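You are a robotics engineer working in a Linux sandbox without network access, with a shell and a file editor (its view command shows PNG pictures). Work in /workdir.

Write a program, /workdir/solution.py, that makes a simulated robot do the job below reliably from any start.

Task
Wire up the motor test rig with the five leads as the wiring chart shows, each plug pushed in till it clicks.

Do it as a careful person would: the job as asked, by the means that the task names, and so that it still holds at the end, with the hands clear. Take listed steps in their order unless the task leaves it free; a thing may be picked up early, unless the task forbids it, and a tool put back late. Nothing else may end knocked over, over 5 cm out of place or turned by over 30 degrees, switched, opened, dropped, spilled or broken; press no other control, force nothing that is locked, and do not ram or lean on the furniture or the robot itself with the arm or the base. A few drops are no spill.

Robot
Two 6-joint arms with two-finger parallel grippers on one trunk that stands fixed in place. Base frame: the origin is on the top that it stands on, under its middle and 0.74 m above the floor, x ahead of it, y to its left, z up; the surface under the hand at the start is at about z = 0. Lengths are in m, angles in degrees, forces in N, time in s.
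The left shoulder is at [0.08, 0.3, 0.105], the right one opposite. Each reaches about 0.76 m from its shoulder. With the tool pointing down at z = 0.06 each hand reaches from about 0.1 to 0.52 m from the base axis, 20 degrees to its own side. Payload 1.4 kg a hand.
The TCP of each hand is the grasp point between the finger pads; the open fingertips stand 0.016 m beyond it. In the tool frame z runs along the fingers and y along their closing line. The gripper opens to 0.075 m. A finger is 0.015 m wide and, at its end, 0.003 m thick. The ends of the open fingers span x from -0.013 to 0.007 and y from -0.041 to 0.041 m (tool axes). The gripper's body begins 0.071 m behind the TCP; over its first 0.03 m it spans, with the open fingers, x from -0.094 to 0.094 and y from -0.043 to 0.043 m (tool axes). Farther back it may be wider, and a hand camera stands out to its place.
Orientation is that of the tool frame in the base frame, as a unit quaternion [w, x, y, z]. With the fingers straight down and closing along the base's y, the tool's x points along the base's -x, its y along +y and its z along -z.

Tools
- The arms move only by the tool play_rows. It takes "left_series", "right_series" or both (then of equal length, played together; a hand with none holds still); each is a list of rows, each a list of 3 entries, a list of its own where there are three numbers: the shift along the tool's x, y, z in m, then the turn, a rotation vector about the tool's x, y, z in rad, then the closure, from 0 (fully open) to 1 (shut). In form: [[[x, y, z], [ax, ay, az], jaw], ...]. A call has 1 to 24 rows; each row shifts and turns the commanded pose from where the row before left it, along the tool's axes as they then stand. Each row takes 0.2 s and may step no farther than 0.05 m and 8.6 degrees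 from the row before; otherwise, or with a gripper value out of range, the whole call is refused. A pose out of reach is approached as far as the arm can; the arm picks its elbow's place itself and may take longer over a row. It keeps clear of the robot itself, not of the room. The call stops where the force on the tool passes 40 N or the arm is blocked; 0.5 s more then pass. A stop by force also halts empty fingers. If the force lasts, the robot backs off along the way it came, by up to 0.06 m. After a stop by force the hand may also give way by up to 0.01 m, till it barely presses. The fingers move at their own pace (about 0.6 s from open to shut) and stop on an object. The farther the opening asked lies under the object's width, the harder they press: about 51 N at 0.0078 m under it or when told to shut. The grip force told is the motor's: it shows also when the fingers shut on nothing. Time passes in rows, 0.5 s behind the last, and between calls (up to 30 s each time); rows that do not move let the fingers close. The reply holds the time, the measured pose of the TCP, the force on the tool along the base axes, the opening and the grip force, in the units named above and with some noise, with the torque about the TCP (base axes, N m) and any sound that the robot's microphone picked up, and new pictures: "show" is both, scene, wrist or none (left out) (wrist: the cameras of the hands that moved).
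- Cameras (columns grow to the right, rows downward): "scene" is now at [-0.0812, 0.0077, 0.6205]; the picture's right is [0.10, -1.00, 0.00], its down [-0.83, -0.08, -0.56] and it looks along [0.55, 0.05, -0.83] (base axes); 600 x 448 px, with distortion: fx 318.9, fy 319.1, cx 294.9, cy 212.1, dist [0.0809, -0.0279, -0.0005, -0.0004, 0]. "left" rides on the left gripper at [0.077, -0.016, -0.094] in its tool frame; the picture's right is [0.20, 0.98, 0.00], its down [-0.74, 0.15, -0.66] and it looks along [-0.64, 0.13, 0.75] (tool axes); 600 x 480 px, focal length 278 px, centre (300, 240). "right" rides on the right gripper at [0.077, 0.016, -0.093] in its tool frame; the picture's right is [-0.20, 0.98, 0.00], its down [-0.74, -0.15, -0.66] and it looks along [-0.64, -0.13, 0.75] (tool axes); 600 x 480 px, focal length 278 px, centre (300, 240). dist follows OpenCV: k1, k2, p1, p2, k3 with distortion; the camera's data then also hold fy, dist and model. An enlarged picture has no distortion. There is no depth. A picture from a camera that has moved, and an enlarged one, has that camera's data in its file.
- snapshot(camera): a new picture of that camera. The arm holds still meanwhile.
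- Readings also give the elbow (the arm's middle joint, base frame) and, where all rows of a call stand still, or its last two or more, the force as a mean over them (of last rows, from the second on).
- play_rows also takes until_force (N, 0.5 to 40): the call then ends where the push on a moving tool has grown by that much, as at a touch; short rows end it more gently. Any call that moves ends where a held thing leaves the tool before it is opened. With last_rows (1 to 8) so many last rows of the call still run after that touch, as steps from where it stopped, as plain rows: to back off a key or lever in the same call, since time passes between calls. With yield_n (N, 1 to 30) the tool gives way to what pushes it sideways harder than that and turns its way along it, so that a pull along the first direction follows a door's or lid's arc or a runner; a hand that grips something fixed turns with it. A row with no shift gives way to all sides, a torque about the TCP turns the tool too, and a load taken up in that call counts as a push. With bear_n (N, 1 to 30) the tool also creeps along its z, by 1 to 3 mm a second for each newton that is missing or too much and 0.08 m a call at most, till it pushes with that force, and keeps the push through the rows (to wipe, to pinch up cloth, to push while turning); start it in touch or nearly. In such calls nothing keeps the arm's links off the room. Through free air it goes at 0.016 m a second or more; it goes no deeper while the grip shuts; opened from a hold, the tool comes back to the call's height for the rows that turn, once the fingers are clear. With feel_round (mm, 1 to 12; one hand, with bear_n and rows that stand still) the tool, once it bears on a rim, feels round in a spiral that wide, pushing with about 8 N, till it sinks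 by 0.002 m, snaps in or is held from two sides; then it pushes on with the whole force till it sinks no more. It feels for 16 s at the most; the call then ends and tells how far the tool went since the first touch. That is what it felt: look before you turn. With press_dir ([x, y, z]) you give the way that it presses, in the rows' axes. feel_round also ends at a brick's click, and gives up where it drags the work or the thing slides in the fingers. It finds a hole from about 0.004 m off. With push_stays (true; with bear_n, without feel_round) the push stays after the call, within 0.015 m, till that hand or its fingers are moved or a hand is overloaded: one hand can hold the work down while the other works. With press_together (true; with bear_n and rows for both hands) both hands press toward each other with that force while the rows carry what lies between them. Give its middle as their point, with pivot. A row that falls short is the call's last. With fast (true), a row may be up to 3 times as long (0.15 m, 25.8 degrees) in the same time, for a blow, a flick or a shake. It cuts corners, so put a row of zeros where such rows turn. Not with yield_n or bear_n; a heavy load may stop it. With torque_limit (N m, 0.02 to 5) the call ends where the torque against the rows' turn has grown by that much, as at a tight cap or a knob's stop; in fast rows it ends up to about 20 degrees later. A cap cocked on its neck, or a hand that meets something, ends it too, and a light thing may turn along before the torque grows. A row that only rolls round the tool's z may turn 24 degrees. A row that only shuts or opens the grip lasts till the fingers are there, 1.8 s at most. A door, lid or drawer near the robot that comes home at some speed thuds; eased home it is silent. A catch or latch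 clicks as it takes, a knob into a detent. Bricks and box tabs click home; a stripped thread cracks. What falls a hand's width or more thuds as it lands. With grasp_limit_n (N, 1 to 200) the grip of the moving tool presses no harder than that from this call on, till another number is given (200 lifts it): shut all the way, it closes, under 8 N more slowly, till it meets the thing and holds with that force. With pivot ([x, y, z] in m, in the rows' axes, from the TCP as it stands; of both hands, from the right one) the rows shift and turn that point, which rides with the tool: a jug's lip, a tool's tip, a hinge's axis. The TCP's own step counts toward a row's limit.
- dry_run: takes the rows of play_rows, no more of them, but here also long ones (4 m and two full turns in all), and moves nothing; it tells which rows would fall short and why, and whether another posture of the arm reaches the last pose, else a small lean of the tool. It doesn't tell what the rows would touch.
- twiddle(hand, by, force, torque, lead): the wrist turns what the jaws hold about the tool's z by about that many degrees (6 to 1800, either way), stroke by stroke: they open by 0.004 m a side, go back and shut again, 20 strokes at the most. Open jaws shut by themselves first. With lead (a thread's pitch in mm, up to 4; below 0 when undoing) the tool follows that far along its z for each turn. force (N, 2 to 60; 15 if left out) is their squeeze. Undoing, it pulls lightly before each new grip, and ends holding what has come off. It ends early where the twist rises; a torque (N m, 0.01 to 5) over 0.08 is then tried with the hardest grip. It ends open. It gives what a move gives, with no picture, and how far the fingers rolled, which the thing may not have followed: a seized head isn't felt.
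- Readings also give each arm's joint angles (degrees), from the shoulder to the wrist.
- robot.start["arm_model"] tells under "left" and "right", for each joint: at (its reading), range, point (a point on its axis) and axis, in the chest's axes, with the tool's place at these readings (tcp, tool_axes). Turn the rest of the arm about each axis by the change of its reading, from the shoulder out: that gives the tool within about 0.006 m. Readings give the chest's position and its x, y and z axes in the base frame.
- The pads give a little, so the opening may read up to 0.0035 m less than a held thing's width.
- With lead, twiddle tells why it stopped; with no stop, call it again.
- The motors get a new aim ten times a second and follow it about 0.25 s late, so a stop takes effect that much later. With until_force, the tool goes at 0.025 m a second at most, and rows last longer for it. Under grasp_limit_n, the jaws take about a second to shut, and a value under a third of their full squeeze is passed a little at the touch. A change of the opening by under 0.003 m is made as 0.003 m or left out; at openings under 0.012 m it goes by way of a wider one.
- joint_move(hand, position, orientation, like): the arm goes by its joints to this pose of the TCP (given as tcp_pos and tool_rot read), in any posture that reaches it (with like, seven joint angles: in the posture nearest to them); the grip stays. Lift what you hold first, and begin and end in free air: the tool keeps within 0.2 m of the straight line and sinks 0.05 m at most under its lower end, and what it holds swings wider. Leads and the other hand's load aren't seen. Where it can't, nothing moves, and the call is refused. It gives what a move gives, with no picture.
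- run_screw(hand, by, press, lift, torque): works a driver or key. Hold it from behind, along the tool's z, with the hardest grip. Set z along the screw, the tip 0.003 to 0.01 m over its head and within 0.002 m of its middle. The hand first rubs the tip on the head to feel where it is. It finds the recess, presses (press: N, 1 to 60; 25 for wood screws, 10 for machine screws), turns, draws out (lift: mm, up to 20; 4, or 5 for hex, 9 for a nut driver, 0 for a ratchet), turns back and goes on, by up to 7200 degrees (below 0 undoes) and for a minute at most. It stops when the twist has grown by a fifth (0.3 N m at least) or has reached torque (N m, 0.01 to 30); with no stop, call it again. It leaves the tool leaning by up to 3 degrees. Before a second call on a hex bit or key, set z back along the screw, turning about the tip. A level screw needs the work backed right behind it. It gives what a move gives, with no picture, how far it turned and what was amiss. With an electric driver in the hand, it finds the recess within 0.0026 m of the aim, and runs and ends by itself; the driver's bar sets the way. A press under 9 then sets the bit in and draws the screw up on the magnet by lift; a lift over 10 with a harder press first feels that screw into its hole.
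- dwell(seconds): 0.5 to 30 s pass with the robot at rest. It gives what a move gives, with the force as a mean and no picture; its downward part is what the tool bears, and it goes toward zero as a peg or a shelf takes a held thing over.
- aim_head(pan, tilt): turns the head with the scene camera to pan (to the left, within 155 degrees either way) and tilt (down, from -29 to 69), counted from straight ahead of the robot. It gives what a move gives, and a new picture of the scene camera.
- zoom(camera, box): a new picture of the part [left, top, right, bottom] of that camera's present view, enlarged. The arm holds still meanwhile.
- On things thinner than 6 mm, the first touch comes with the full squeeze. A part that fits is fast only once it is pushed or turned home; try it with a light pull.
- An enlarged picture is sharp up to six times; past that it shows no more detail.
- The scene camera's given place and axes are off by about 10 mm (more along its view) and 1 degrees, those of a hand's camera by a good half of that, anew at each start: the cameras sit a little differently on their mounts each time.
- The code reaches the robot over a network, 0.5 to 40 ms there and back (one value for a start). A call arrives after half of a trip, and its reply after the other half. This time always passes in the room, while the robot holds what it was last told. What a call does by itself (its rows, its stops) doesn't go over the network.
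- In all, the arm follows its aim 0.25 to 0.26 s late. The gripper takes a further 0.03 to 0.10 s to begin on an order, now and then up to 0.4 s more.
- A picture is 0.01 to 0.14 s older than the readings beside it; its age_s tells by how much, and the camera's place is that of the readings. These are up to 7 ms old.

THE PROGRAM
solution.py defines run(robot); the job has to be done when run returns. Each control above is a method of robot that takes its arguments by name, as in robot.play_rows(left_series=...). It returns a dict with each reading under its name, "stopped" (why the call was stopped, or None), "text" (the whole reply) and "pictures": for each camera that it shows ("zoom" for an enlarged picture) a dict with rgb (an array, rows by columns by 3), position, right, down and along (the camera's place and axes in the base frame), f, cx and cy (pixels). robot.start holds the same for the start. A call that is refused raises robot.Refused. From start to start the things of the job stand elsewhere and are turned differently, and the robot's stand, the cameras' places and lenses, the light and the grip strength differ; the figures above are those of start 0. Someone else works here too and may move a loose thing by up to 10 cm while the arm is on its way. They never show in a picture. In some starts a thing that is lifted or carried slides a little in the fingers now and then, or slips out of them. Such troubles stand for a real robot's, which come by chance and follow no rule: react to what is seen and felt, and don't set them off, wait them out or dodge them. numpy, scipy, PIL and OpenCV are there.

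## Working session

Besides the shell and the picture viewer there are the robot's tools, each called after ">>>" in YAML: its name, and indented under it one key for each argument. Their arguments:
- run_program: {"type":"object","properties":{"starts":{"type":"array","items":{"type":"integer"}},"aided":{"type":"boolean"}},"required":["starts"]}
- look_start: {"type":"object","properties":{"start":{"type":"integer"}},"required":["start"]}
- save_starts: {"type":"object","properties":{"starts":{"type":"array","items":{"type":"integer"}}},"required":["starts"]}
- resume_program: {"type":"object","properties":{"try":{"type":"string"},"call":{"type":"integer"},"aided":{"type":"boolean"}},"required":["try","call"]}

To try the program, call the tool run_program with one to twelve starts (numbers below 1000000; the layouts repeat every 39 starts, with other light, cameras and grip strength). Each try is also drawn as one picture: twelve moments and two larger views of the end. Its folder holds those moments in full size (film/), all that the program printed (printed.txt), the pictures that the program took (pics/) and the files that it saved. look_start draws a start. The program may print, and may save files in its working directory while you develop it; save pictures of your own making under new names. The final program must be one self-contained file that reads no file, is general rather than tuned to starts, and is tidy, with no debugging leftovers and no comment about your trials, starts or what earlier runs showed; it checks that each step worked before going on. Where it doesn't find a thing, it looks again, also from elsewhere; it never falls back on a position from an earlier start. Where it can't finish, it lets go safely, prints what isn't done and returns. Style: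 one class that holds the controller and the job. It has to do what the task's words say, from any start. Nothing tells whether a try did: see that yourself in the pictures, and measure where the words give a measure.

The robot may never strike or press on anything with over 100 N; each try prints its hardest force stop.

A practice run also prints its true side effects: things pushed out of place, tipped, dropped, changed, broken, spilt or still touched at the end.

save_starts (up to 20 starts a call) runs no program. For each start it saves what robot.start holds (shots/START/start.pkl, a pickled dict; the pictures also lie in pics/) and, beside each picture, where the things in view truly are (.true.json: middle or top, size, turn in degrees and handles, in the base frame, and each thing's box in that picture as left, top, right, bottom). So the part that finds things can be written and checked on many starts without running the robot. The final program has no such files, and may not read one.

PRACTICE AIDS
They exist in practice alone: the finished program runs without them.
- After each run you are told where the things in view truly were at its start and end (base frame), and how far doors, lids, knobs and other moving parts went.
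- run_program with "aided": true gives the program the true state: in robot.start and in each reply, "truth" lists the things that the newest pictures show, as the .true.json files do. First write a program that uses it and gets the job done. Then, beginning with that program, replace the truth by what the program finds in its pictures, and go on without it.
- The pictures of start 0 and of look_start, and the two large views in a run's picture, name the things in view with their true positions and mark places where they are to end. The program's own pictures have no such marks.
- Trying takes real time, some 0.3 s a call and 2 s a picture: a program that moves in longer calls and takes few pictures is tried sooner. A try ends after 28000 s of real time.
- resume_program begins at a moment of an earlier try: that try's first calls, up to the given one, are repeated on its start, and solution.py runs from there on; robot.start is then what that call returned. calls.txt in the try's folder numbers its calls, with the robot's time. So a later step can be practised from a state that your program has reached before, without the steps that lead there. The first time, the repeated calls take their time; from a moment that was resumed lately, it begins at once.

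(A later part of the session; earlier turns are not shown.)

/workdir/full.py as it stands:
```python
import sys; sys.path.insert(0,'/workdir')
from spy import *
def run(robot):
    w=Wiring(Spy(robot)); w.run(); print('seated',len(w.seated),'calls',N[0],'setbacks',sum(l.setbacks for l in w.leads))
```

```bash
cd /workdir; ls; wc -l part1.py part2.py spy.py full.py; cat part1.py
```

```text
__pycache__
arm.py
dev.py
dev.txt
draw.py
ex.py
full.py
geo.py
job.py
lay.py
lg.sh
m.png
m2.png
mont.py
part1.py
part2.py
pics
plot.py
runs
sheet.py
shots
solution.py
spy.py
start0
t1.py
t10.py
t11.py
t12.py
t13.py
t14.py
t2.py
t3.py
t4.py
t5.py
t6.py
t7.py
t8.py
t9.py
t_arm.py
t_ba.py
t_box.py
t_col.py
t_fin.py
t_held.py
t_id.py
t_plug.py
t_rig.py
t_tip.py
tmp
top.py
vis.py
vis0.py
  858 part1.py
  584 part2.py
  130 spy.py
    4 full.py
 1576 total
"""Wires the motor test rig: finds each plug, takes it by its rear and pushes it straight into its socket."""
import itertools
from types import SimpleNamespace as Record

import cv2
import numpy as np
from scipy.optimize import least_squares
from scipy.spatial import cKDTree
from scipy.spatial.transform import Rotation

MM = 0.001
DEG = np.pi / 180
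AHEAD, LEFT, UP = np.eye(3)

# Rig frame: origin on the bench under the tester's socket B, x into the boxes, y to the left, z up.
# Each socket has its y, and the colour of the lead that the wiring chart gives it.
SOCKETS = {
    "supply OUTPUT": (164.2 * MM, "yellow"),
    "tester POWER": (61 * MM, "yellow"),
    "tester A": (28 * MM, "blue"),
    "tester B": (0 * MM, "red"),
    "tester C": (-28 * MM, "orange"),
    "tester SENSOR": (-61 * MM, "white"),
    "motor SENSOR": (-152.9 * MM, "white"),
    "motor A": (-186.8 * MM, "blue"),
    "motor B": (-214.7 * MM, "red"),
    "motor C": (-242.7 * MM, "orange"),
}
ORDER = ("white", "blue", "orange", "red", "yellow")
SOCKET_Z, LABEL_Z = 35.8 * MM, 51.1 * MM
BOXES = np.array([[(0, 135, 0), (62, 194, 63)], [(0, -82, 0), (62, 82, 63)], [(0, -260, 0), (62, -130, 59)]]) * MM
MOTOR = np.array([[(10, -171, 59), (52, -162, 105)], [(13, -245, 59), (50, -143, 101)]]) * MM
FOOT, RIM_WIDTH, TEXEL, TRAY_HEIGHT = 0.6 * MM, 0.7 * MM, 0.25 * MM, 30 * MM

# Plug frame: origin at the shoulder that meets the socket's face, x towards the nose, y across the wide side.
# Body and nose are (length, width, height); rim is the half size of the bright line round the plug's socket.
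ROUND = Record(body=np.array([25.8, 12, 12]) * MM, nose=np.array([10, 5.4, 5.4]) * MM, rim=(3.55 * MM, 3.55 * MM))
POWER = Record(body=np.array([24, 18, 11]) * MM, nose=np.array([8, 13.5, 6]) * MM, rim=(7.8 * MM, 3.9 * MM))
SENSOR = Record(body=np.array([24, 15, 10]) * MM, nose=np.array([8, 9.8, 3.8]) * MM, rim=(5.95 * MM, 2.65 * MM))
MIDDLE = -13 * MM * AHEAD
PLUGS = {"yellow": POWER, "white": SENSOR, "blue": ROUND, "red": ROUND, "orange": ROUND}
# Each colour's hue and its spread in degrees, and the saturation that it has at least.
HUES = {"yellow": (45, 8, 0.53), "orange": (16, 8, 0.46), "red": (-3, 8, 0.4), "blue": (-138, 15, 0.42),
        "brass": (40, 9, 0.56)}
WOOD = np.array([0.16, 0, -0.27])
# A cord's length, and how far behind its plugs it bends round.
CORD, BEND = 325 * MM, 215 * MM
# How far apart a lead's ends may be before one drags the other, and how near before they cross.
SPAN, ABREAST = 195 * MM, 35 * MM

# A finger is a fin whose front edge slopes forward, so a plug is held by its rear, with the hand leaning back.
# A grip tells where along the plug the fingers' heel goes, whether the hand faces its nose (1) or its cord, and the lean.
HEEL = np.array([7, 0, 16]) * MM
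GRIPS = [Record(heel=heel * MM, way=way, tilt=tilt * DEG, on_cord=heel < -30)
         for heel, way in ((-24, 1), (-2, -1), (-13, 1), (-13, -1), (-50, 1), (-38, -1), (-68, 1), (-56, -1))
         for tilt in (30, 15, 0)]
REAR_GRIP = GRIPS[0]
FULL_OPENING, LEEWAY = 75 * MM, 13 * MM
# A finger's outline in the tool's frame, as x, thickness and z.
FINGER = np.array([(7, 22, -71), (7, 7.5, -8), (7, 3, 16), (-4.5, 3, 16), (-21, 6, -1), (-39, 11, -19), (-52, 15, -31),
                   (-62, 18, -38), (-73, 22, -43)]) * MM

# The six joints among the seven readings, their stiffness (N m / rad) and the lag that their friction causes.
JOINTS = [0, 1, 3, 4, 5, 6]
STIFFNESS = np.array([80.0, 80, 80, 15, 15, 15])
LAG = np.array([0.35, 1.15, 0.9, 0.8, 0.7, 0.65]) * DEG
# How far the joints are kept from their limits, and the elbow from being straight.
RESERVE = np.array([3, 3, 12, 3, 3, 3]) * DEG
# The force (N) in each row of a push's strokes. A stroke eases off at its end, or the arm would count as blocked.
STROKES = [(6, 8, 11, 11), (13, 15, 17, 17, 17, 16)] + [(18, 20, *[peak] * 4, 19, 16) for peak in (22, 25, 28)]


class Setback(Exception):
    """A step did not work out; the job goes on from a fresh look."""


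# Geometry

def pose(rot=np.eye(3), pos=(0, 0, 0)):
    out = np.eye(4)
    out[:3, :3], out[:3, 3] = rot, pos
    return out


def shift(pos):
    return pose(pos=pos)


def inverse(t):
    return pose(t[:3, :3].T, -t[:3, :3].T @ t[:3, 3])


def apply(t, points):
    return np.asarray(points, float) @ t[:3, :3].T + t[:3, 3]


def turn(vector):
    return Rotation.from_rotvec(vector).as_matrix()


def turn_of(rot):
    return Rotation.from_matrix(rot).as_rotvec()


def unit(v):
    return v / np.maximum(np.linalg.norm(v, axis=-1, keepdims=True), 1e-12)


def ramp(x, low, high):
    return np.clip((x - low) / (high - low), 0, 1)


def nudged(start, pivot, delta):
    """A pose shifted and turned about a pivot, all given in its own axes."""
    rot = turn(delta[3:])
    return start @ pose(rot, pivot + delta[:3] - rot @ pivot)


def twist(start, end):
    return np.concatenate([end[:3, 3] - start[:3, 3], turn_of(end[:3, :3] @ start[:3, :3].T)])


def waypoints(start, ends, step, angle):
    """Poses along straight lines through some poses, no farther apart than a step and an angle."""
    for end in ends:
        change = twist(start, end)
        count = int(max(np.linalg.norm(change[:3]) / step, np.linalg.norm(change[3:]) / angle)) + 1
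        for share in np.arange(1, count + 1) / count:
            yield pose(turn(share * change[3:]) @ start[:3, :3], start[:3, 3] + share * change[:3])
        start = end


def heading(t):
    return np.arctan2(t[1, 0], t[0, 0])


def levelled(t):
    return pose(turn(heading(t) * UP), t[:3, 3])


def hand_pose(pos, yaw=0.0, tilt=0.0):
    """Fingers down, then swung forward by tilt, in a hand that faces along yaw."""
    return pose(turn(yaw * UP) @ turn(-tilt * LEFT) @ np.diag([-1.0, 1, -1]), pos)


def on_edge(plug):
    return abs(plug[2, 1]) > 0.7


def section(plug, colour):
    """A plug's width and height as it lies."""
    return PLUGS[colour].body[[2, 1] if on_edge(plug) else [1, 2]]


def grip_pose(plug, colour, grip=REAR_GRIP):
    """Where the tool has to be to hold a plug. It follows the plug's slope as far as the hand stays off the bench."""
    slope = 0.0 if grip.on_cord else np.arcsin(plug[2, 0])
    heel = apply(levelled(plug) @ pose(turn(-slope * LEFT)), (grip.heel, 0, -section(plug, colour)[1] / 2))
    tilt = np.clip(grip.tilt + grip.way * slope, 0, REAR_GRIP.tilt + 4 * DEG)
    return hand_pose(heel, heading(plug) + np.pi * (grip.way < 0), tilt) @ shift(-HEEL)


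def seat_of(socket):
    return shift((0, SOCKETS[socket][0], SOCKET_Z))


def plug_for(socket):
    return PLUGS[SOCKETS[socket][1]]


def nose_of(colour):
    return PLUGS[colour].nose[0] * AHEAD


def hand_points(opening):
    """Points over the outside of the fingers and of the gripper's body, in the tool's frame."""
    outline = np.vstack([np.linspace(a, b, 8) for a, b in zip(FINGER, FINGER[1:])])
    fingers = [outline * (1, side * outer, 1) + side * opening / 2 * LEFT for side in (-1, 1) for outer in (0, 1)]
    body = list(itertools.product(np.linspace(-94, 94, 17), np.linspace(-45, 45, 9), (-71, -101, -131)))
    return np.vstack([*fingers, np.array(body) * MM])


def clearance(points, boxes):
    """The least distance of points from boxes that are given by their lowest and highest corners."""
    apart = np.maximum(boxes[:, 0] - points[:, None], points[:, None] - boxes[:, 1])
    return (np.linalg.norm(np.maximum(apart, 0), axis=-1) + np.minimum(apart.max(-1), 0)).min()


# Arm kinematics

def make_chain(start, hand):
    model = start["arm_model"][hand]
    chest = pose(np.array(start["chest axes"]).T, start["chest position"])
    tool = pose(Rotation.from_matrix(np.array(model["tool_axes"]).T).as_matrix(), model["tcp"])
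    low, high = np.array(model["range"])[JOINTS].T * DEG
    return Record(at=np.array(model["at"])[JOINTS] * DEG, low=low + RESERVE, high=high - RESERVE,
                  axes=unit(np.array(model["axis"])[JOINTS] @ chest[:3, :3].T),
                  points=apply(chest, np.array(model["point"])[JOINTS]), tool=chest @ tool)


def forward(chain, joints):
    """The tool's pose and Jacobian at these joint angles."""
    link, axes, points = np.eye(4), [], []
    for axis, point, rot in zip(chain.axes, chain.points, turn(chain.axes * (joints - chain.at)[:, None])):
        axes.append(link[:3, :3] @ axis)
        points.append(apply(link, point))
        link = link @ pose(rot, point - rot @ point)
    tool = link @ chain.tool
    return tool, np.vstack([np.cross(axes, tool[:3, 3] - np.array(points)).T, np.transpose(axes)])


def joints_for(chain, tool, joints):
    """Joint angles near the given ones that reach a pose, and by how much they miss it."""
    for _ in range(30):
        now, jacobian = forward(chain, joints)
        miss = twist(now, tool)
        if abs(miss).max() < 1e-6:
            break
        step = np.linalg.solve(jacobian.T @ jacobian + 1e-6 * np.eye(6), jacobian.T @ miss)
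        joints = joints + step * min(1, 0.4 / abs(step).max())
    return joints, np.linalg.norm(miss)


def joints_within(chain, tool, joints):
    """Joint angles within their range that reach a pose, or else its place with the hand turned as little as may be."""
    exact, miss = joints_for(chain, tool, joints)
    if miss < 1e-4 and (chain.low < exact).all() and (exact < chain.high).all():
        return exact
    return least_squares(lambda angles: twist(forward(chain, angles)[0], tool) * np.repeat((1, 0.03), 3),
                         np.clip(joints, chain.low + 1e-6, chain.high - 1e-6), bounds=(chain.low, chain.high)).x


def slack(chain, tool):
    """How far (rad) the joints stay within their range at a pose."""
    joints, miss = joints_for(chain, tool, chain.at)
    return np.minimum(joints - chain.low, chain.high - joints).min() if miss < 1e-4 else -1.0


# Pictures

def find_white(bench):
    """The colour that grey would have in a camera's pictures, judged from a patch that mostly shows the bench."""
    level = np.log(cv2.blur(bench.astype(np.float32), (5, 5)).reshape(-1, 3) + 6)
    return np.exp(np.median(level - level[:, 1:2], 0) - WOOD + np.percentile(level[:, 0], 65))


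def likeness(rgb, white, look):
    """How much (0 to 1) colours look like a lead's colour, like brass, like black rubber or like a finger."""
    red, green, blue = np.moveaxis((np.maximum(rgb, 0) + 4) / white, -1, 0)
    level = np.maximum(np.maximum(red, green), blue)
    chroma = (red - (green + blue) / 2 + 0.866j * (green - blue)) / level
    if look == "white":
        return ramp(abs(chroma), 0.24, 0.13) * ramp(level, 0.42, 0.58)
    if look == "grey":
        return ramp(abs(chroma), 0.24, 0.13)
    if look == "rubber":
        return ramp(abs(chroma), 0.8, 0.5) * ramp(level, 0.6, 0.4)
    if look == "finger":
        return ramp(abs(chroma), 0.27, 0.16) * ramp(level, 0.9, 0.65)
    hue, spread, saturation = HUES[look]
    off = abs(np.angle(chroma * np.exp(-1j * hue * DEG), deg=True))
    return ramp(off, 1.7 * spread, spread) * ramp(abs(chroma), saturation - 0.14, saturation) * ramp(level, 0.1, 0.18)


def make_view(picture, white, correction=np.eye(4)):
    axes = Rotation.from_matrix(np.array([picture["right"], picture["down"], picture["along"]]).T).as_matrix()
    rgb = picture["rgb"].astype(np.float32)
    camera = pose(axes, picture["position"]) @ correction
    return Record(rgb=rgb, soft=cv2.GaussianBlur(rgb, (0, 0), 0.7), pale=rgb.min(2), white=white,
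                  f=picture["f"], centre=np.array([picture["cx"], picture["cy"]]) - 0.5,
                  camera=camera, to_camera=inverse(camera))


def project(view, points):
    return points[..., :2] / np.maximum(points[..., 2:], 0.01) * view.f + view.centre


def pixels(view, frame, points):
    """Where points, given in a frame, show in a view."""
    return project(view, apply(view.to_camera @ frame, points))


def in_picture(view, uv, margin=0.0):
    height, width = view.rgb.shape[:2]
    return (uv >= margin).all(-1) & (uv <= np.array([width, height]) - 1 - margin).all(-1)


def sample(image, uv):
    uv = np.clip(uv, -2000, 4000).astype(np.float32)
    return cv2.remap(image, uv[..., 0], uv[..., 1], cv2.INTER_LINEAR, borderMode=cv2.BORDER_REPLICATE)


def best_peak(response, offsets):
    """Place (between samples) and height of each row's highest response."""
    rows = np.arange(len(response))
    k = np.clip(response.argmax(1), 1, response.shape[1] - 2)
    a, b, c = response[rows, k - 1], response[rows, k], response[rows, k + 1]
    between = np.clip(0.5 * (a - c) / np.minimum(a - 2 * b + c, -1e-6), -1, 1)
    return offsets[k] + between * (offsets[1] - offsets[0]), np.where((b >= a) & (b >= c), b, 0.0)


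def point_marks(view, points, found, weight, owner):
    """Marks that tie model points to pixels in both directions."""
    return Record(view=view, points=np.repeat(points, 2, 0), normals=np.tile(np.eye(2), (len(points), 1)),
                  found=np.repeat(found, 2, 0), weight=np.repeat(weight, 2), owner=np.repeat(owner, 2))


def solve_pose(marks, start, pivot, sigma, delta, tolerance):
    """Robust least squares for a small change of a pose, held back by a prior."""
    for _ in range(4):
        normal = np.diag(1 / sigma ** 2)
        rhs = -delta / sigma ** 2
        now = nudged(start, pivot, delta)
        for m in marks:
            seen = m.view.to_camera @ now
            cam = apply(seen, m.points)
            m.miss = ((m.found - project(m.view, cam)) * m.normals).sum(1)
            depth = cam[:, 2:]
            grad = np.hstack([m.normals, -(m.normals * cam[:, :2] / depth).sum(1, keepdims=True)])
            grad = grad * m.view.f / depth @ seen[:3, :3]
            jacobian = np.hstack([grad @ turn(delta[3:]).T, np.cross(m.points - pivot, grad)])
            weight = m.weight / (1 + (m.miss / tolerance) ** 2) ** 2
            normal += jacobian.T @ (jacobian * weight[:, None])
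            rhs += jacobian.T @ (weight * m.miss)
        delta = delta + np.linalg.solve(normal, rhs)
    return delta


# Finding the rig

def on_face(y, z):
    y, z = np.broadcast_arrays(y, z)
    return np.stack([0 * y, y, z], -1)


def face_patch(view, rig, y, z, half, step=TEXEL):
    """The boxes' front plane round (y, z) as seen square-on, and whether each texel is in the picture."""
    ys, zs = (np.arange(-round(h / step), round(h / step) + 1) * step for h in half)
    uv = pixels(view, rig, on_face(y + ys, z + zs[:, None]))
    return sample(view.pale, uv), in_picture(view, uv, 2)


def learn_labels(views, rig):
< truncated lines 403-638 >
...side > -0.8 * MM) & (beside < thick)
    return hidden


def edge_gate(inner, outer, white, look, colour):
    """How well the colours on both sides of an edge suit the outline of a plug's part."""
    if look == "rubber":
        dark, light = ((side / white).max(-1) + 0.03 for side in (inner, outer))
        return ramp(light / dark, 1.1, 1.5) * ramp(dark, 0.65, 0.48)
    own, other = (likeness(side, white, colour if look == "bevel" else look) for side in (inner, outer))
    gate = np.maximum(ramp(own - other, 0.1, 0.5), ramp(own, 0.3, 0.7) * (0.5 if look == "bevel" else 0.15))
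    if look == "white":
        gate = np.maximum(gate, 0.6 * ramp(likeness(inner, white, "grey") - likeness(outer, white, "grey"), 0.2, 0.6))
    return gate


def plug_marks(view, plug, colour, search):
    """Measures a plug's visible outline near where it is expected."""
    parts = plug_parts(colour)
    hulls = [hull_of(view, plug, vertices) for vertices, _ in parts]
    from_behind = (inverse(plug) @ view.camera)[0, 3] < -14 * MM
    scale = view.f / max((view.to_camera @ plug)[2, 3], 0.03)
    spacing, gap = max(1.5, 0.7 * MM * scale), max(1.5, 0.35 * MM * scale)
    offsets = np.linspace(-1, 1, 25) * max(search * scale, 1.5)
    out = []
    for i, (hull, (_, look)) in enumerate(zip(hulls, parts)):
        if look == "cord":
            continue
        run = np.concatenate([[0], np.cumsum(hull.lengths)])
        at = np.arange(0.5 * spacing, run[-1], spacing)
        k = np.searchsorted(run, at, side="right") - 1
        share = ((at - run[k]) / hull.lengths[k])[:, None]
        points = hull.vertices[k] * (1 - share) + np.roll(hull.vertices, -1, 0)[k] * share
        uv, normals = pixels(view, plug, points), hull.normals[k]
        keep = in_picture(view, uv, 4)
        for j, (other, (_, other_look)) in enumerate(zip(hulls, parts)):
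            if j != i and (other_look == look or (j < i) == from_behind):
                keep &= outside(other, uv + 0.5 * gap * normals) > (0 if other_look == look else 0.6 * gap)
        if hasattr(view, "tool"):
            keep &= ~behind_fingers(view, apply(plug, points))
        if not keep.any():
            continue
        points, uv, normals = points[keep], uv[keep], normals[keep]
        line = uv[:, None] + offsets[:, None] * normals[:, None]
        aside = normals[:, None]
        change = np.linalg.norm(sample(view.soft, line + aside) - sample(view.soft, line - aside), axis=-1)
        gate = edge_gate(*(sample(view.soft, line + k * gap * aside) for k in (-1, 1)), view.white, look, colour)
        offset, strength = best_peak(change * gate * (1 - 0.3 * (offsets / offsets[-1]) ** 2), offsets)
        weight = (strength > 2.5) * (0.5 if look == "brass" else 1.0)
        out.append((points, normals, uv + offset[:, None] * normals, weight))
    if not out:
        return None
    points, normals, found, weight = (np.concatenate(column) for column in zip(*out))
    return Record(view=view, points=points, normals=normals, found=found, weight=weight, scale=scale)


def fit_plug(view, start, colour, sigma, searches):
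    """Refines a plug's pose, and tells what share of its outline is confirmed."""
    pivot, delta = MIDDLE, np.zeros(6)
    sigma = np.array(sigma) * [MM, MM, MM, 1e-4 if PLUGS[colour] is ROUND else DEG, DEG, DEG]
    for search in np.array(searches) * MM:
        marks = plug_marks(view, nudged(start, pivot, delta), colour, search)
        if marks is None or len(marks.points) < 20:
            return Record(pose=start, agree=0.0, marks=None)
        delta = solve_pose([marks], start, pivot, sigma, delta, max(0.8, 0.4 * search * marks.scale))
    fits = (marks.weight > 0) & (abs(marks.miss) < max(1.0, 0.25 * MM * marks.scale))
    return Record(pose=nudged(start, pivot, delta), agree=fits.mean(), marks=marks)


def plug_probes(colour):
    """Points that show a lying plug's own colour, its dark boot, its cord, and the free bench around it."""
    (length, width, _), nose = PLUGS[colour].body, PLUGS[colour].nose
    xs = np.linspace(-length + 2.5 * MM, -1.5 * MM, 6)
    own = [(x, y * (width / 2 - 1.8 * MM)) for x in xs for y in (-1, 0, 1)]
    boot = [(-length - k * MM, 0) for k in (2.5, 4, 5.5)]
    cord = [(-length - k * MM, 0) for k in (14, 18, 22)]
    around = [(x, y * (width / 2 + 4.5 * MM)) for x in xs for y in (-1, 1)]
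    around += [(nose[0] + 7 * MM, y * 4 * MM) for y in (-1, 0, 1)]
    return (np.array(points) + [length / 2, 0] for points in (own, boot, cord, around))


def spot_plugs(view, rig, colour, centre, half):
    """Plugs of one colour that lie before or beside the boxes, within a window: (score, pose), best first."""
    length, _, height = PLUGS[colour].body
    xs, ys = (np.arange(c - half, c + half, MM) for c in centre[:2])
    x, y = np.meshgrid(xs, ys)
    cam = apply(view.to_camera @ rig, np.stack([x, y, 0 * x + height / 2], -1))
    uv = project(view, cam)
    seen = in_picture(view, uv) & (cam[..., 2] > 0.03) & ((x < -2 * MM) | (y < -0.285) | (y > 0.215))
    flat = sample(view.soft, uv)
    own, dark = (cv2.GaussianBlur((likeness(flat, view.white, look) * seen).astype(np.float32), (0, 0), 0.6)
                 for look in (colour, "rubber"))
    near = cv2.dilate(own, np.ones((7, 7)))
    rows, columns = np.nonzero(cv2.blur(own, (9, 9))[::2, ::2] > 0.6)
    if not len(rows):
        return []
    places = np.stack([columns, rows], 1)[:: len(rows) // 6000 + 1] * 2.0
    yaws = np.arange(36) * 10 * DEG
    scores = np.zeros((len(yaws), len(places)))
    for k, yaw in enumerate(yaws):
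        body, boot, cord, around = (places[:, None] + p @ turn(yaw * UP)[:2, :2].T / MM for p in plug_probes(colour))
        scores[k] = (sample(own, body).mean(1) - sample(own, around).mean(1) + 0.25 * (sample(near, cord).mean(1) - 0.6)
                     + (0.5 * sample(dark, boot) - 0.25 * sample(own, boot)).mean(1))
    found = []
    while len(found) < 5 and scores.max() > 0.45:
        k, i = np.unravel_index(scores.argmax(), scores.shape)
        middle = np.array([xs[0], ys[0], height / 2]) + np.append(places[i], 0) * MM
        rot = turn(yaws[k] * UP)
        found.append((scores[k, i], rig @ pose(rot, middle + rot[:, 0] * length / 2)))
        offset = (places - places[i]) * MM @ rot[:2, :2]
        scores[:, (abs(offset[:, 0]) < 0.8 * length) & (abs(offset[:, 1]) < 9 * MM)] = 0
    return found


def upright(plug, colour):
    """A plug's pose with its y level (a round one) or its z upward (a flat one), which looks the same."""
    if PLUGS[colour] is ROUND:
        across = unit(np.cross(UP, plug[:3, 0]))
        return pose(np.array([plug[:3, 0], across, np.cross(plug[:3, 0], across)]).T, plug[:3, 3])
    return plug if plug[2, 2] > 0 else plug @ pose(turn(np.pi * AHEAD))


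def toppled(plug, colour):
    """The pose of a flat plug after a quarter turn on the bench."""
    width, height = section(plug, colour)
    return shift((width - height) / 2 * UP) @ plug @ pose(turn(np.pi / 2 * AHEAD))


def fit_spot(view, spot, colour, sigma, searches):
    """Fits a plug that was spotted on the bench; a flat one may also stand on its edge."""
    fit = fit_plug(view, spot, colour, sigma, searches)
    if PLUGS[colour] is not ROUND and fit.agree < 0.9:
        other = fit_plug(view, toppled(spot, colour), colour, sigma, searches)
        fit = other if other.agree > fit.agree + 0.08 else fit
    return fit


def centred(view, plug, colour, reach):
    """A plug's pose, shifted across the line of sight to where the view shows its body and boot best."""
    depth = apply(view.to_camera @ plug, MIDDLE)[2]
    size = np.array(view.rgb.shape[1::-1]) // 4
    masks = {look: np.zeros(size[::-1], np.float32) for look in (colour, "rubber")}
    for vertices, look in plug_parts(colour):
        if look in masks:
            cv2.fillConvexPoly(masks[look], np.round(hull_of(view, plug, vertices).uv / 4).astype(np.int32), 1.0)
    masks[colour] *= 1 - masks["rubber"]
    masks[colour] -= 0.6 * cv2.dilate(masks[colour], np.ones((7, 7))) * (1 - masks[colour])
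    small, pad = cv2.resize(view.soft, size.tolist(), interpolation=cv2.INTER_AREA), int(reach * view.f / depth / 4) + 1
    score = sum(cv2.matchTemplate(np.pad(likeness(small, view.white, look).astype(np.float32), pad), mask, cv2.TM_CCORR)
                for look, mask in masks.items())
    offset = np.array(np.unravel_index(score.argmax(), score.shape))[::-1] - pad
    return shift(view.camera[:3, :2] @ offset * 4 * depth / view.f) @ plug


def best_fit(view, start, colour, sigma, reach=0.0):
    """Fits a plug from a few guesses round the expected pose, till one is well confirmed."""
    best = None
    for offset in np.array([(0, 0, 0), (3, 0, 1), (-3, 0, -1), (0, 0, 2), (0, 0, -2), (0, 2, 0), (0, -2, 0)]) * MM:
        for guess in [start, centred(view, start, colour, reach)] if reach else [start]:
            fit = fit_plug(view, guess @ shift(offset), colour, sigma, (2.5, 2, 1.5, 1, 0.7, 0.5))
            best = fit if best is None or fit.agree > best.agree else best
        if best.agree > 0.9:
            break
    return best


def loose_plugs(view, rig, colour, centre, half, least):
    """The plugs of one colour that lie within a window, if rated well enough: (rating, pose in the rig's frame)."""
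    found = []
    for score, spot in spot_plugs(view, rig, colour, centre, half):
        about = spot @ pose(turn(np.pi * UP), -PLUGS[colour].body[0] * AHEAD)
        fit = fit_spot(view, spot, colour, (3, 3, 2, 3, 3, 10), (3, 2, 1.5, 1))
        if 0.55 < fit.agree < 0.8:
            other = fit_spot(view, about, colour, (3, 3, 2, 3, 3, 10), (3, 2, 1.5, 1))
            fit = other if other.agree > fit.agree + 0.1 else fit
        if score + fit.agree > least:
            found.append((score + fit.agree, upright(inverse(rig) @ fit.pose, colour)))
    return found


def distinct(found, count):
    """The best few of some rated plugs, each taken once, from left to right."""
    plugs = []
    for _, plug in sorted(found, key=lambda f: -f[0]):
        if all(np.linalg.norm(apply(plug, MIDDLE) - apply(other, MIDDLE)) > 0.011 for other in plugs):
            plugs.append(plug)
    return sorted(plugs[:count], key=lambda plug: -apply(plug, -0.04 * AHEAD)[1])


def trace_lead(views, rig, colour, hanging):
    """The places (x, y) before the boxes where a lead shows. One that hangs from a socket slopes down to the bench."""
    x, y = np.meshgrid(np.arange(-0.33, -0.004, MM), np.arange(-0.45, 0.42, MM))
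    z = 3 * MM + hanging * (SOCKET_Z - 3 * MM) * ramp(x, -0.16, -0.04)
    votes = np.zeros(x.shape)
    for view in views:
        uv = pixels(view, rig, np.stack([x, y, z], -1))
        flat = sample(view.soft, uv)
        own = likeness(flat, view.white, colour)
        if colour == "orange":
            own *= 1 - cv2.dilate(likeness(flat, view.white, "red"), np.ones((7, 7)))
        votes += (own - 0.6) * in_picture(view, uv)
    mask = cv2.morphologyEx((votes > 0).astype(np.uint8), cv2.MORPH_OPEN, np.ones((3, 3)))
    _, regions, stats, _ = cv2.connectedComponentsWithStats(mask)
    return np.stack([x, y], -1)[(mask > 0) & (stats[regions, cv2.CC_STAT_AREA] > 70)]


def find_clutter(views, rig):
    """Boxes round the broad red things beside the rig, such as the scrap tray."""
    x, y = np.meshgrid(np.arange(-0.3, 0.2, 2 * MM), np.arange(-0.65, 0.55, 2 * MM))
    mask = np.zeros(x.shape, np.uint8)
    for view in views:
        uv = pixels(view, rig, np.stack([x, y, 0 * x + TRAY_HEIGHT], -1))
        mask |= (likeness(sample(view.soft, uv), view.white, "red") > 0.4) & in_picture(view, uv) & (abs(y + 0.03) > 0.26)
    count, regions = cv2.connectedComponents(cv2.morphologyEx(mask, cv2.MORPH_OPEN, np.ones((14, 14))))
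    return [[(x[at].min(), y[at].min(), 0), (x[at].max(), y[at].max(), TRAY_HEIGHT)]
            for at in (regions == k for k in range(1, count))]


def shows_plug(view, plug, colour):
    """Whether a view has a plug's colour where that plug would be."""
    uv = pixels(view, plug, np.outer(np.arange(-21, -2, 2) * MM, AHEAD))
    return likeness(sample(view.soft, uv[None]), view.white, colour).mean() > 0.35


def find_fingertips(views):
    """Pixels of the two fingers' ends, from views that share the hand's camera but not the background."""
    view, tips = views[0], []
    mask = np.min([likeness(v.soft, v.white, "finger") for v in views], 0) > 0.5
    _, regions = cv2.connectedComponents(cv2.morphologyEx(mask.astype(np.uint8), cv2.MORPH_OPEN, np.ones((3, 3))))
    for side in (-1, 1):
        heel = HEEL + side * (view.opening / 2 + 1.5 * MM) * LEFT
        tip, root = pixels(view, view.tool, [heel, heel + np.array([-4, side * 3, -35]) * MM])
        way = unit(tip - root)
        near = np.argwhere(regions > 0)[:, ::-1]
        near = near[(abs((near - tip) @ [way[1], -way[0]]) < 0.1 * view.f) & (abs((near - tip) @ way) < 0.14 * view.f)]
        if len(near) < 300:
            return None
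        owners = regions[near[:, 1], near[:, 0]]
        near = near[owners == np.bincount(owners).argmax()]
        height = near @ way
        tips.append(near[height > height.max() - 3].mean(0) + way)
    return np.array(tips)


# Keeping cords and plugs out of each other's way, all seen from above in the rig's frame

def along(plug, xs):
    """Points on the axis of a plug, or of each of many."""
    return plug[..., None, :2, 3] + np.array(xs)[:, None] * plug[..., None, :2, 0]


def sockets_of(colour):
    return [socket for socket in SOCKETS if SOCKETS[socket][1] == colour]


def wired_course(colour):
    """Where a lead hangs once both its plugs are in."""
    left, right = (SOCKETS[socket][0] for socket in sockets_of(colour))
    depth = 0.46 * np.sqrt(CORD ** 2 - (left - right) ** 2)
    t = np.linspace(0, 1, 120)
    loop = np.stack([-0.033 - 4 * depth * t * (1 - t), left + (right - left) * t * t * (3 - 2 * t)], 1)
    return np.vstack([loop, *(along(seat_of(socket), -0.033 * t[::10]) for socket in sockets_of(colour))])


def crowding(plug, colour, points, grip=REAR_GRIP, margin=0.0):
    """How much (0 to 1) the points of other leads are in the way of the fingers that would take a plug."""
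    middles = along(plug, grip.heel + grip.way * np.array([0, 4.5, 9]) * MM)
    across = plug[..., None, 1::-1, 0] * (-1, 1) * (PLUGS[colour].body[1] / 2 + 4.5 * MM)
    probes = np.concatenate([middles + side * across for side in (-1, 0, 1)], -2)
    return ramp(cKDTree(np.vstack([points, (1, 1)])).query(probes)[0].min(-1) - margin, 8 * MM, 2 * MM)


def strain(plug, other):
    """By how much two plugs of a lead are too far apart to leave each other lying."""
    return np.maximum(np.linalg.norm(along(plug, [-0.09]) - along(other, [-0.09]), axis=-1)[..., 0] - SPAN, 0)


def crossing(plug, other, side):
    """By how much a plug fails to stay on its side (1 for left) of its lead's other one."""
    return np.maximum(ABREAST - side * (along(plug, [-0.02]) - along(other, [-0.02]))[..., 0, 1], 0)
```

```bash
cd /workdir; sed -n 400,640p part1.py
```

```text
            seen = middle + complex(column - flat.shape[1] // 2, row - flat.shape[0] // 2) * step
            places = [complex(SOCKETS[s][0], SOCKET_Z) for s in rims if plug_for(s) is plug]
            found += [(at, seen, value) for at in places if abs(at - seen) < 1.4 * reach]
    return found


def match_landmarks(view, rig, labels, rims, reach):
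    """The largest set of landmark candidates that fit the rig's layout together, as marks."""
    found = landmark_candidates(view, rig, labels, rims, reach)
    if len(found) < 2:
        return None
    model, seen, score = (np.array(column) for column in zip(*found))
    best, chosen = 0.0, None
    for i, j in itertools.combinations(range(len(found)), 2):
        span = model[j] - model[i]
        if not 0 < abs(span) < 0.16:
            continue
        gain = (seen[j] - seen[i]) / span
        if not 0.8 < abs(gain) < 1.25 or abs(np.angle(gain)) > 10 * DEG:
            continue
        far = np.minimum(abs(model - model[i]), abs(model - model[j]))
        off = abs(seen[i] + gain * (model - model[i]) - seen) / np.minimum(2 * MM + 0.06 * far, 7 * MM)
        hit = off < 1
        total = ((score - 0.3) * (1 - 0.3 * off ** 2))[hit].sum() - 0.15 * (abs(seen[i] - model[i]) / reach) ** 2
        if total > best:
            best, chosen = total, hit
    if chosen is None:
        return None
    points, spots = (on_face(c[chosen].real, c[chosen].imag) for c in (model, seen))
    return point_marks(view, points, pixels(view, rig, spots), np.ones(len(points)), np.zeros(len(points)))


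def label_marks(view, rig, labels, search):
    """Measures the labels near where they are expected."""
    rows = []
    for label in labels:
        score = match_label(view, rig, label, search + 2 * TEXEL) if label.fine else None
        if score is None or score.max() < 0.7:
            continue
        row, column = np.unravel_index(score.argmax(), score.shape)
        offsets = (np.arange(len(score)) - len(score) // 2) * TEXEL
        (dy, dz), heights = best_peak(np.array([score[row], score[:, column]]), offsets)
        if heights.all():
            found = pixels(view, rig, on_face(label.y + dy, LABEL_Z + dz))
            rows.append((on_face(label.y, LABEL_Z), found, 2 + 14 * ramp(score.max(), 0.75, 0.92), label.socket))
    return point_marks(view, *(np.array(column) for column in zip(*rows))) if rows else None


def rim_outline(plug):
    """Points along a socket's bright rim in the (y, z) plane, and the tangents there."""
    a, b = plug.rim
    if plug is ROUND:
        angle = np.arange(20) * np.pi / 10
        ring = np.stack([np.cos(angle), np.sin(angle)], 1)
        return a * ring, ring[:, ::-1] * [-1, 1]
    long = [(y, side * b) for side in (-1, 1) for y in np.linspace(-a + 1.5 * MM, a - 1.5 * MM, 6)]
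    short = [(side * a, z) for side in (-1, 1) for z in np.linspace(-b + 1.5 * MM, b - 1.5 * MM, 4)]
    return np.array(long + short), np.array([(1.0, 0.0)] * len(long) + [(0.0, 1.0)] * len(short))


def edge_marks(view, rig, rims, search):
    """Measures the open sockets' rims and the boxes' lower edges near where they are expected."""
    points, tangents, owner = [], [], []
    for socket in rims:
        outline, tangent = rim_outline(plug_for(socket))
        points.append(on_face(*(outline + [SOCKETS[socket][0], SOCKET_Z]).T))
        tangents.append(on_face(*tangent.T))
        owner += [socket] * len(outline)
    for low, high in BOXES[:, :, 1]:
        ys = np.arange(low + 5 * MM, high - 5 * MM, 4 * MM)
        points.append(on_face(ys, FOOT) + FOOT * AHEAD)
        tangents.append(np.tile(LEFT, (len(ys), 1)))
        owner += ["foot"] * len(ys)
    points, tangents, owner = np.vstack(points), np.vstack(tangents), np.array(owner)
    cam = apply(view.to_camera @ rig, points)
    uv = project(view, cam)
    keep = in_picture(view, uv, 5) & (cam[:, 2] > 0.04)
    if keep.sum() < 8:
        return None
    points, tangents, owner, cam, uv = (a[keep] for a in (points, tangents, owner, cam, uv))
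    normals = unit(pixels(view, rig, points + MM * tangents) - uv)[:, ::-1] * [-1, 1]
    below = pixels(view, rig, points - MM * UP) - uv
    normals *= np.where((normals * below).sum(1) < 0, -1, 1)[:, None]
    scale = view.f / np.median(cam[:, 2])
    width = max(1.5, 0.9 * RIM_WIDTH * scale)
    offsets = np.linspace(-1, 1, 25) * max(search * scale, 1.5)
    line = uv[:, None] + offsets[:, None] * normals[:, None]
    pale = cv2.GaussianBlur(view.pale, (0, 0), 0.4 * width)
    red = cv2.GaussianBlur(np.log(view.rgb[..., 0] + 20), (0, 0), 0.8)
    middle, before, after = (sample(pale, line + k * width * normals[:, None]) for k in (0, -1, 1))
    ridge = np.where(middle > np.maximum(before, after), (middle - 0.5 * (before + after)) / (middle + 15), 0)
    step = sample(red, line + normals[:, None]) - sample(red, line - normals[:, None])
    foot = owner == "foot"
    offset, strength = best_peak(np.where(foot[:, None], step, ridge), offsets)
    good = strength > np.where(foot, 0.12, 0.08)
    for socket in rims:
        good[owner == socket] &= good[owner == socket].sum() >= 11
    return Record(view=view, points=points, normals=normals, found=uv + offset[:, None] * normals,
                  weight=good * np.where(foot, 0.5, 3.0), owner=owner)


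def refine_rig(views, start, labels, rims, pivot, sigma, delta):
    """The rig's pose from the edges and labels near a guess, with the rims and labels that confirm it."""
    for search, tolerance in ((3 * MM, 6), (1.5 * MM, 2), (1.2 * MM, 1), (0.8 * MM, 0.8)):
        rig = nudged(start, pivot, delta)
        edges = [m for m in (edge_marks(view, rig, rims, search) for view in views) if m]
        words = [m for m in (label_marks(view, rig, labels, search) for view in views) if m]
        delta = solve_pose(edges + words, start, pivot, sigma, delta, tolerance)
    good_rims = {s for m in edges for s in rims if ((m.owner == s) & (m.weight > 0) & (abs(m.miss) < 0.9)).sum() >= 12}
    good_labels = {str(s) for m in words for s in m.owner[::2][abs(m.miss).reshape(-1, 2).max(1) < 1.5]}
    support = sum((m.weight * (abs(m.miss) < 1)).sum() for m in edges + words)
    return Record(pose=nudged(start, pivot, delta), rims=good_rims, labels=good_labels, support=support,
                  edges=edges, words=words)


def fit_rig(views, start, labels, rims, pivot, sigma, reach):
    """The better of two fits: from the expected pose, and from the landmarks found within reach of it."""
    delta = np.zeros(6)
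    marks = [m for m in (match_landmarks(view, start, labels, rims, reach) for view in views) if m]
    for tolerance in (300, 10, 3):
        delta = solve_pose(marks, start, pivot, sigma, delta, tolerance)
    return max((refine_rig(views, start, labels, rims, pivot, sigma, guess) for guess in (delta, np.zeros(6))),
               key=lambda fit: fit.support)


# Finding plugs

def lathe(*rings):
    angle = np.arange(32) * np.pi / 16
    return np.vstack([np.stack([x + 0 * angle, r * np.cos(angle), r * np.sin(angle)], 1) for x, r in rings])


def block(back, front, width, height, radius=0.0):
    signs = np.array(list(itertools.product((-1, 1), repeat=3)))
    ways = unit(np.array(list(itertools.product((0, 1), repeat=3))[1:], float))
    corner = np.array([front - back, width, height]) / 2 - radius + radius * ways
    return (signs[:, None] * corner).reshape(-1, 3) + [(front + back) / 2, 0, 0]


def plug_parts(colour):
    """Convex parts of a plug, from the cord to the nose, each with the look of its surface."""
    (length, width, height), nose = PLUGS[colour].body, PLUGS[colour].nose - 0.7 * MM * AHEAD
    end, root = (-length - 7.1 * MM, 3.22 * MM) if PLUGS[colour] is ROUND else (-length - 9.2 * MM, 3.41 * MM)
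    parts = [(lathe((end - 12 * MM, 2.6 * MM), (end, 2.1 * MM)), "cord"),
             (lathe((end, 2.4 * MM), (-length, root)), "rubber")]
    if PLUGS[colour] is ROUND:
        radius, pin, chamfer = width / 2, nose[1] / 2, 1.5 * MM
        return parts + [(lathe((-length, radius - chamfer), (chamfer - length, radius)), "bevel"),
                        (lathe((chamfer - length, radius), (0, radius)), colour),
                        (lathe((0, pin), (nose[0] - MM, pin), (nose[0], pin - MM)), "brass")]
    ribs = [block(x - 0.45 * MM, x + 0.45 * MM, width + 0.26 * MM, height + 0.26 * MM)
            for x in np.array([2.45, 5.45, 8.45]) * MM - length]
    return parts + [(p, colour) for p in (block(-length, 0, width, height, 1.1 * MM), *ribs, block(0, *nose))]


def hull_of(view, frame, vertices):
    uv = pixels(view, frame, vertices)
    order = cv2.convexHull(uv.astype(np.float32), returnPoints=False)[:, 0]
    order = order[np.linalg.norm(np.roll(uv[order], -1, 0) - uv[order], axis=1) > 1e-3]
    edges = np.roll(uv[order], -1, 0) - uv[order]
    normals = unit(edges[:, ::-1] * [1, -1])
    normals *= np.sign(((uv[order] - uv.mean(0)) * normals).sum())
    return Record(vertices=vertices[order], uv=uv[order], normals=normals, lengths=np.linalg.norm(edges, axis=1))


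def outside(hull, uv):
    """Distance in pixels by which points lie outside a convex outline (below 0: inside)."""
    return (uv @ hull.normals.T - (hull.uv * hull.normals).sum(1)).max(-1)


def behind_fingers(view, points):
    """Which points (base frame) the fingers hide from the hand's camera, or all but hide."""
    eye, points = (apply(inverse(view.tool), p) for p in (view.camera[:3, 3], points))
    hidden = ((abs(points[:, 1]) > view.opening / 2 - 0.2 * MM) & (points[:, 0] < HEEL[0] + MM)
              & (points[:, 2] < HEEL[2] + MM) & (points[:, 0] - points[:, 2] > -22 * MM))
    for x in (HEEL[0], 0.0):
        at = eye + (points - eye) * np.minimum((x + 0.5 * MM - eye[0]) / (points[:, :1] - eye[0]), 1)
        beside = abs(at[:, 1]) - view.opening / 2
        thick = 4 * MM + 0.25 * (HEEL[2] - at[:, 2])
        hidden |= (at[:, 0] < HEEL[0] + MM) & (at[:, 2] < HEEL[2] + MM) & (beside > -0.8 * MM) & (beside < thick)
    return hidden


def edge_gate(inner, outer, white, look, colour):
    """How well the colours on both sides of an edge suit the outline of a plug's part."""
    if look == "rubber":
        dark, light = ((side / white).max(-1) + 0.03 for side in (inner, outer))
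        return ramp(light / dark, 1.1, 1.5) * ramp(dark, 0.65, 0.48)
    own, other = (likeness(side, white, colour if look == "bevel" else look) for side in (inner, outer))
    gate = np.maximum(ramp(own - other, 0.1, 0.5), ramp(own, 0.3, 0.7) * (0.5 if look == "bevel" else 0.15))
    if look == "white":
        gate = np.maximum(gate, 0.6 * ramp(likeness(inner, white, "grey") - likeness(outer, white, "grey"), 0.2, 0.6))
    return gate


def plug_marks(view, plug, colour, search):
    """Measures a plug's visible outline near where it is expected."""
    parts = plug_parts(colour)
    hulls = [hull_of(view, plug, vertices) for vertices, _ in parts]
    from_behind = (inverse(plug) @ view.camera)[0, 3] < -14 * MM
    scale = view.f / max((view.to_camera @ plug)[2, 3], 0.03)
    spacing, gap = max(1.5, 0.7 * MM * scale), max(1.5, 0.35 * MM * scale)
    offsets = np.linspace(-1, 1, 25) * max(search * scale, 1.5)
    out = []
    for i, (hull, (_, look)) in enumerate(zip(hulls, parts)):
        if look == "cord":
            continue
        run = np.concatenate([[0], np.cumsum(hull.lengths)])
        at = np.arange(0.5 * spacing, run[-1], spacing)
        k = np.searchsorted(run, at, side="right") - 1
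        share = ((at - run[k]) / hull.lengths[k])[:, None]
        points = hull.vertices[k] * (1 - share) + np.roll(hull.vertices, -1, 0)[k] * share
        uv, normals = pixels(view, plug, points), hull.normals[k]
        keep = in_picture(view, uv, 4)
        for j, (other, (_, other_look)) in enumerate(zip(hulls, parts)):
            if j != i and (other_look == look or (j < i) == from_behind):
                keep &= outside(other, uv + 0.5 * gap * normals) > (0 if other_look == look else 0.6 * gap)
        if hasattr(view, "tool"):
            keep &= ~behind_fingers(view, apply(plug, points))
        if not keep.any():
            continue
        points, uv, normals = points[keep], uv[keep], normals[keep]
        line = uv[:, None] + offsets[:, None] * normals[:, None]
        aside = normals[:, None]
        change = np.linalg.norm(sample(view.soft, line + aside) - sample(view.soft, line - aside), axis=-1)
        gate = edge_gate(*(sample(view.soft, line + k * gap * aside) for k in (-1, 1)), view.white, look, colour)
        offset, strength = best_peak(change * gate * (1 - 0.3 * (offsets / offsets[-1]) ** 2), offsets)
        weight = (strength > 2.5) * (0.5 if look == "brass" else 1.0)
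        out.append((points, normals, uv + offset[:, None] * normals, weight))
    if not out:
        return None
    points, normals, found, weight = (np.concatenate(column) for column in zip(*out))
    return Record(view=view, points=points, normals=normals, found=found, weight=weight, scale=scale)


def fit_plug(view, start, colour, sigma, searches):
    """Refines a plug's pose, and tells what share of its outline is confirmed."""
    pivot, delta = MIDDLE, np.zeros(6)
    sigma = np.array(sigma) * [MM, MM, MM, 1e-4 if PLUGS[colour] is ROUND else DEG, DEG, DEG]
    for search in np.array(searches) * MM:
        marks = plug_marks(view, nudged(start, pivot, delta), colour, search)
```

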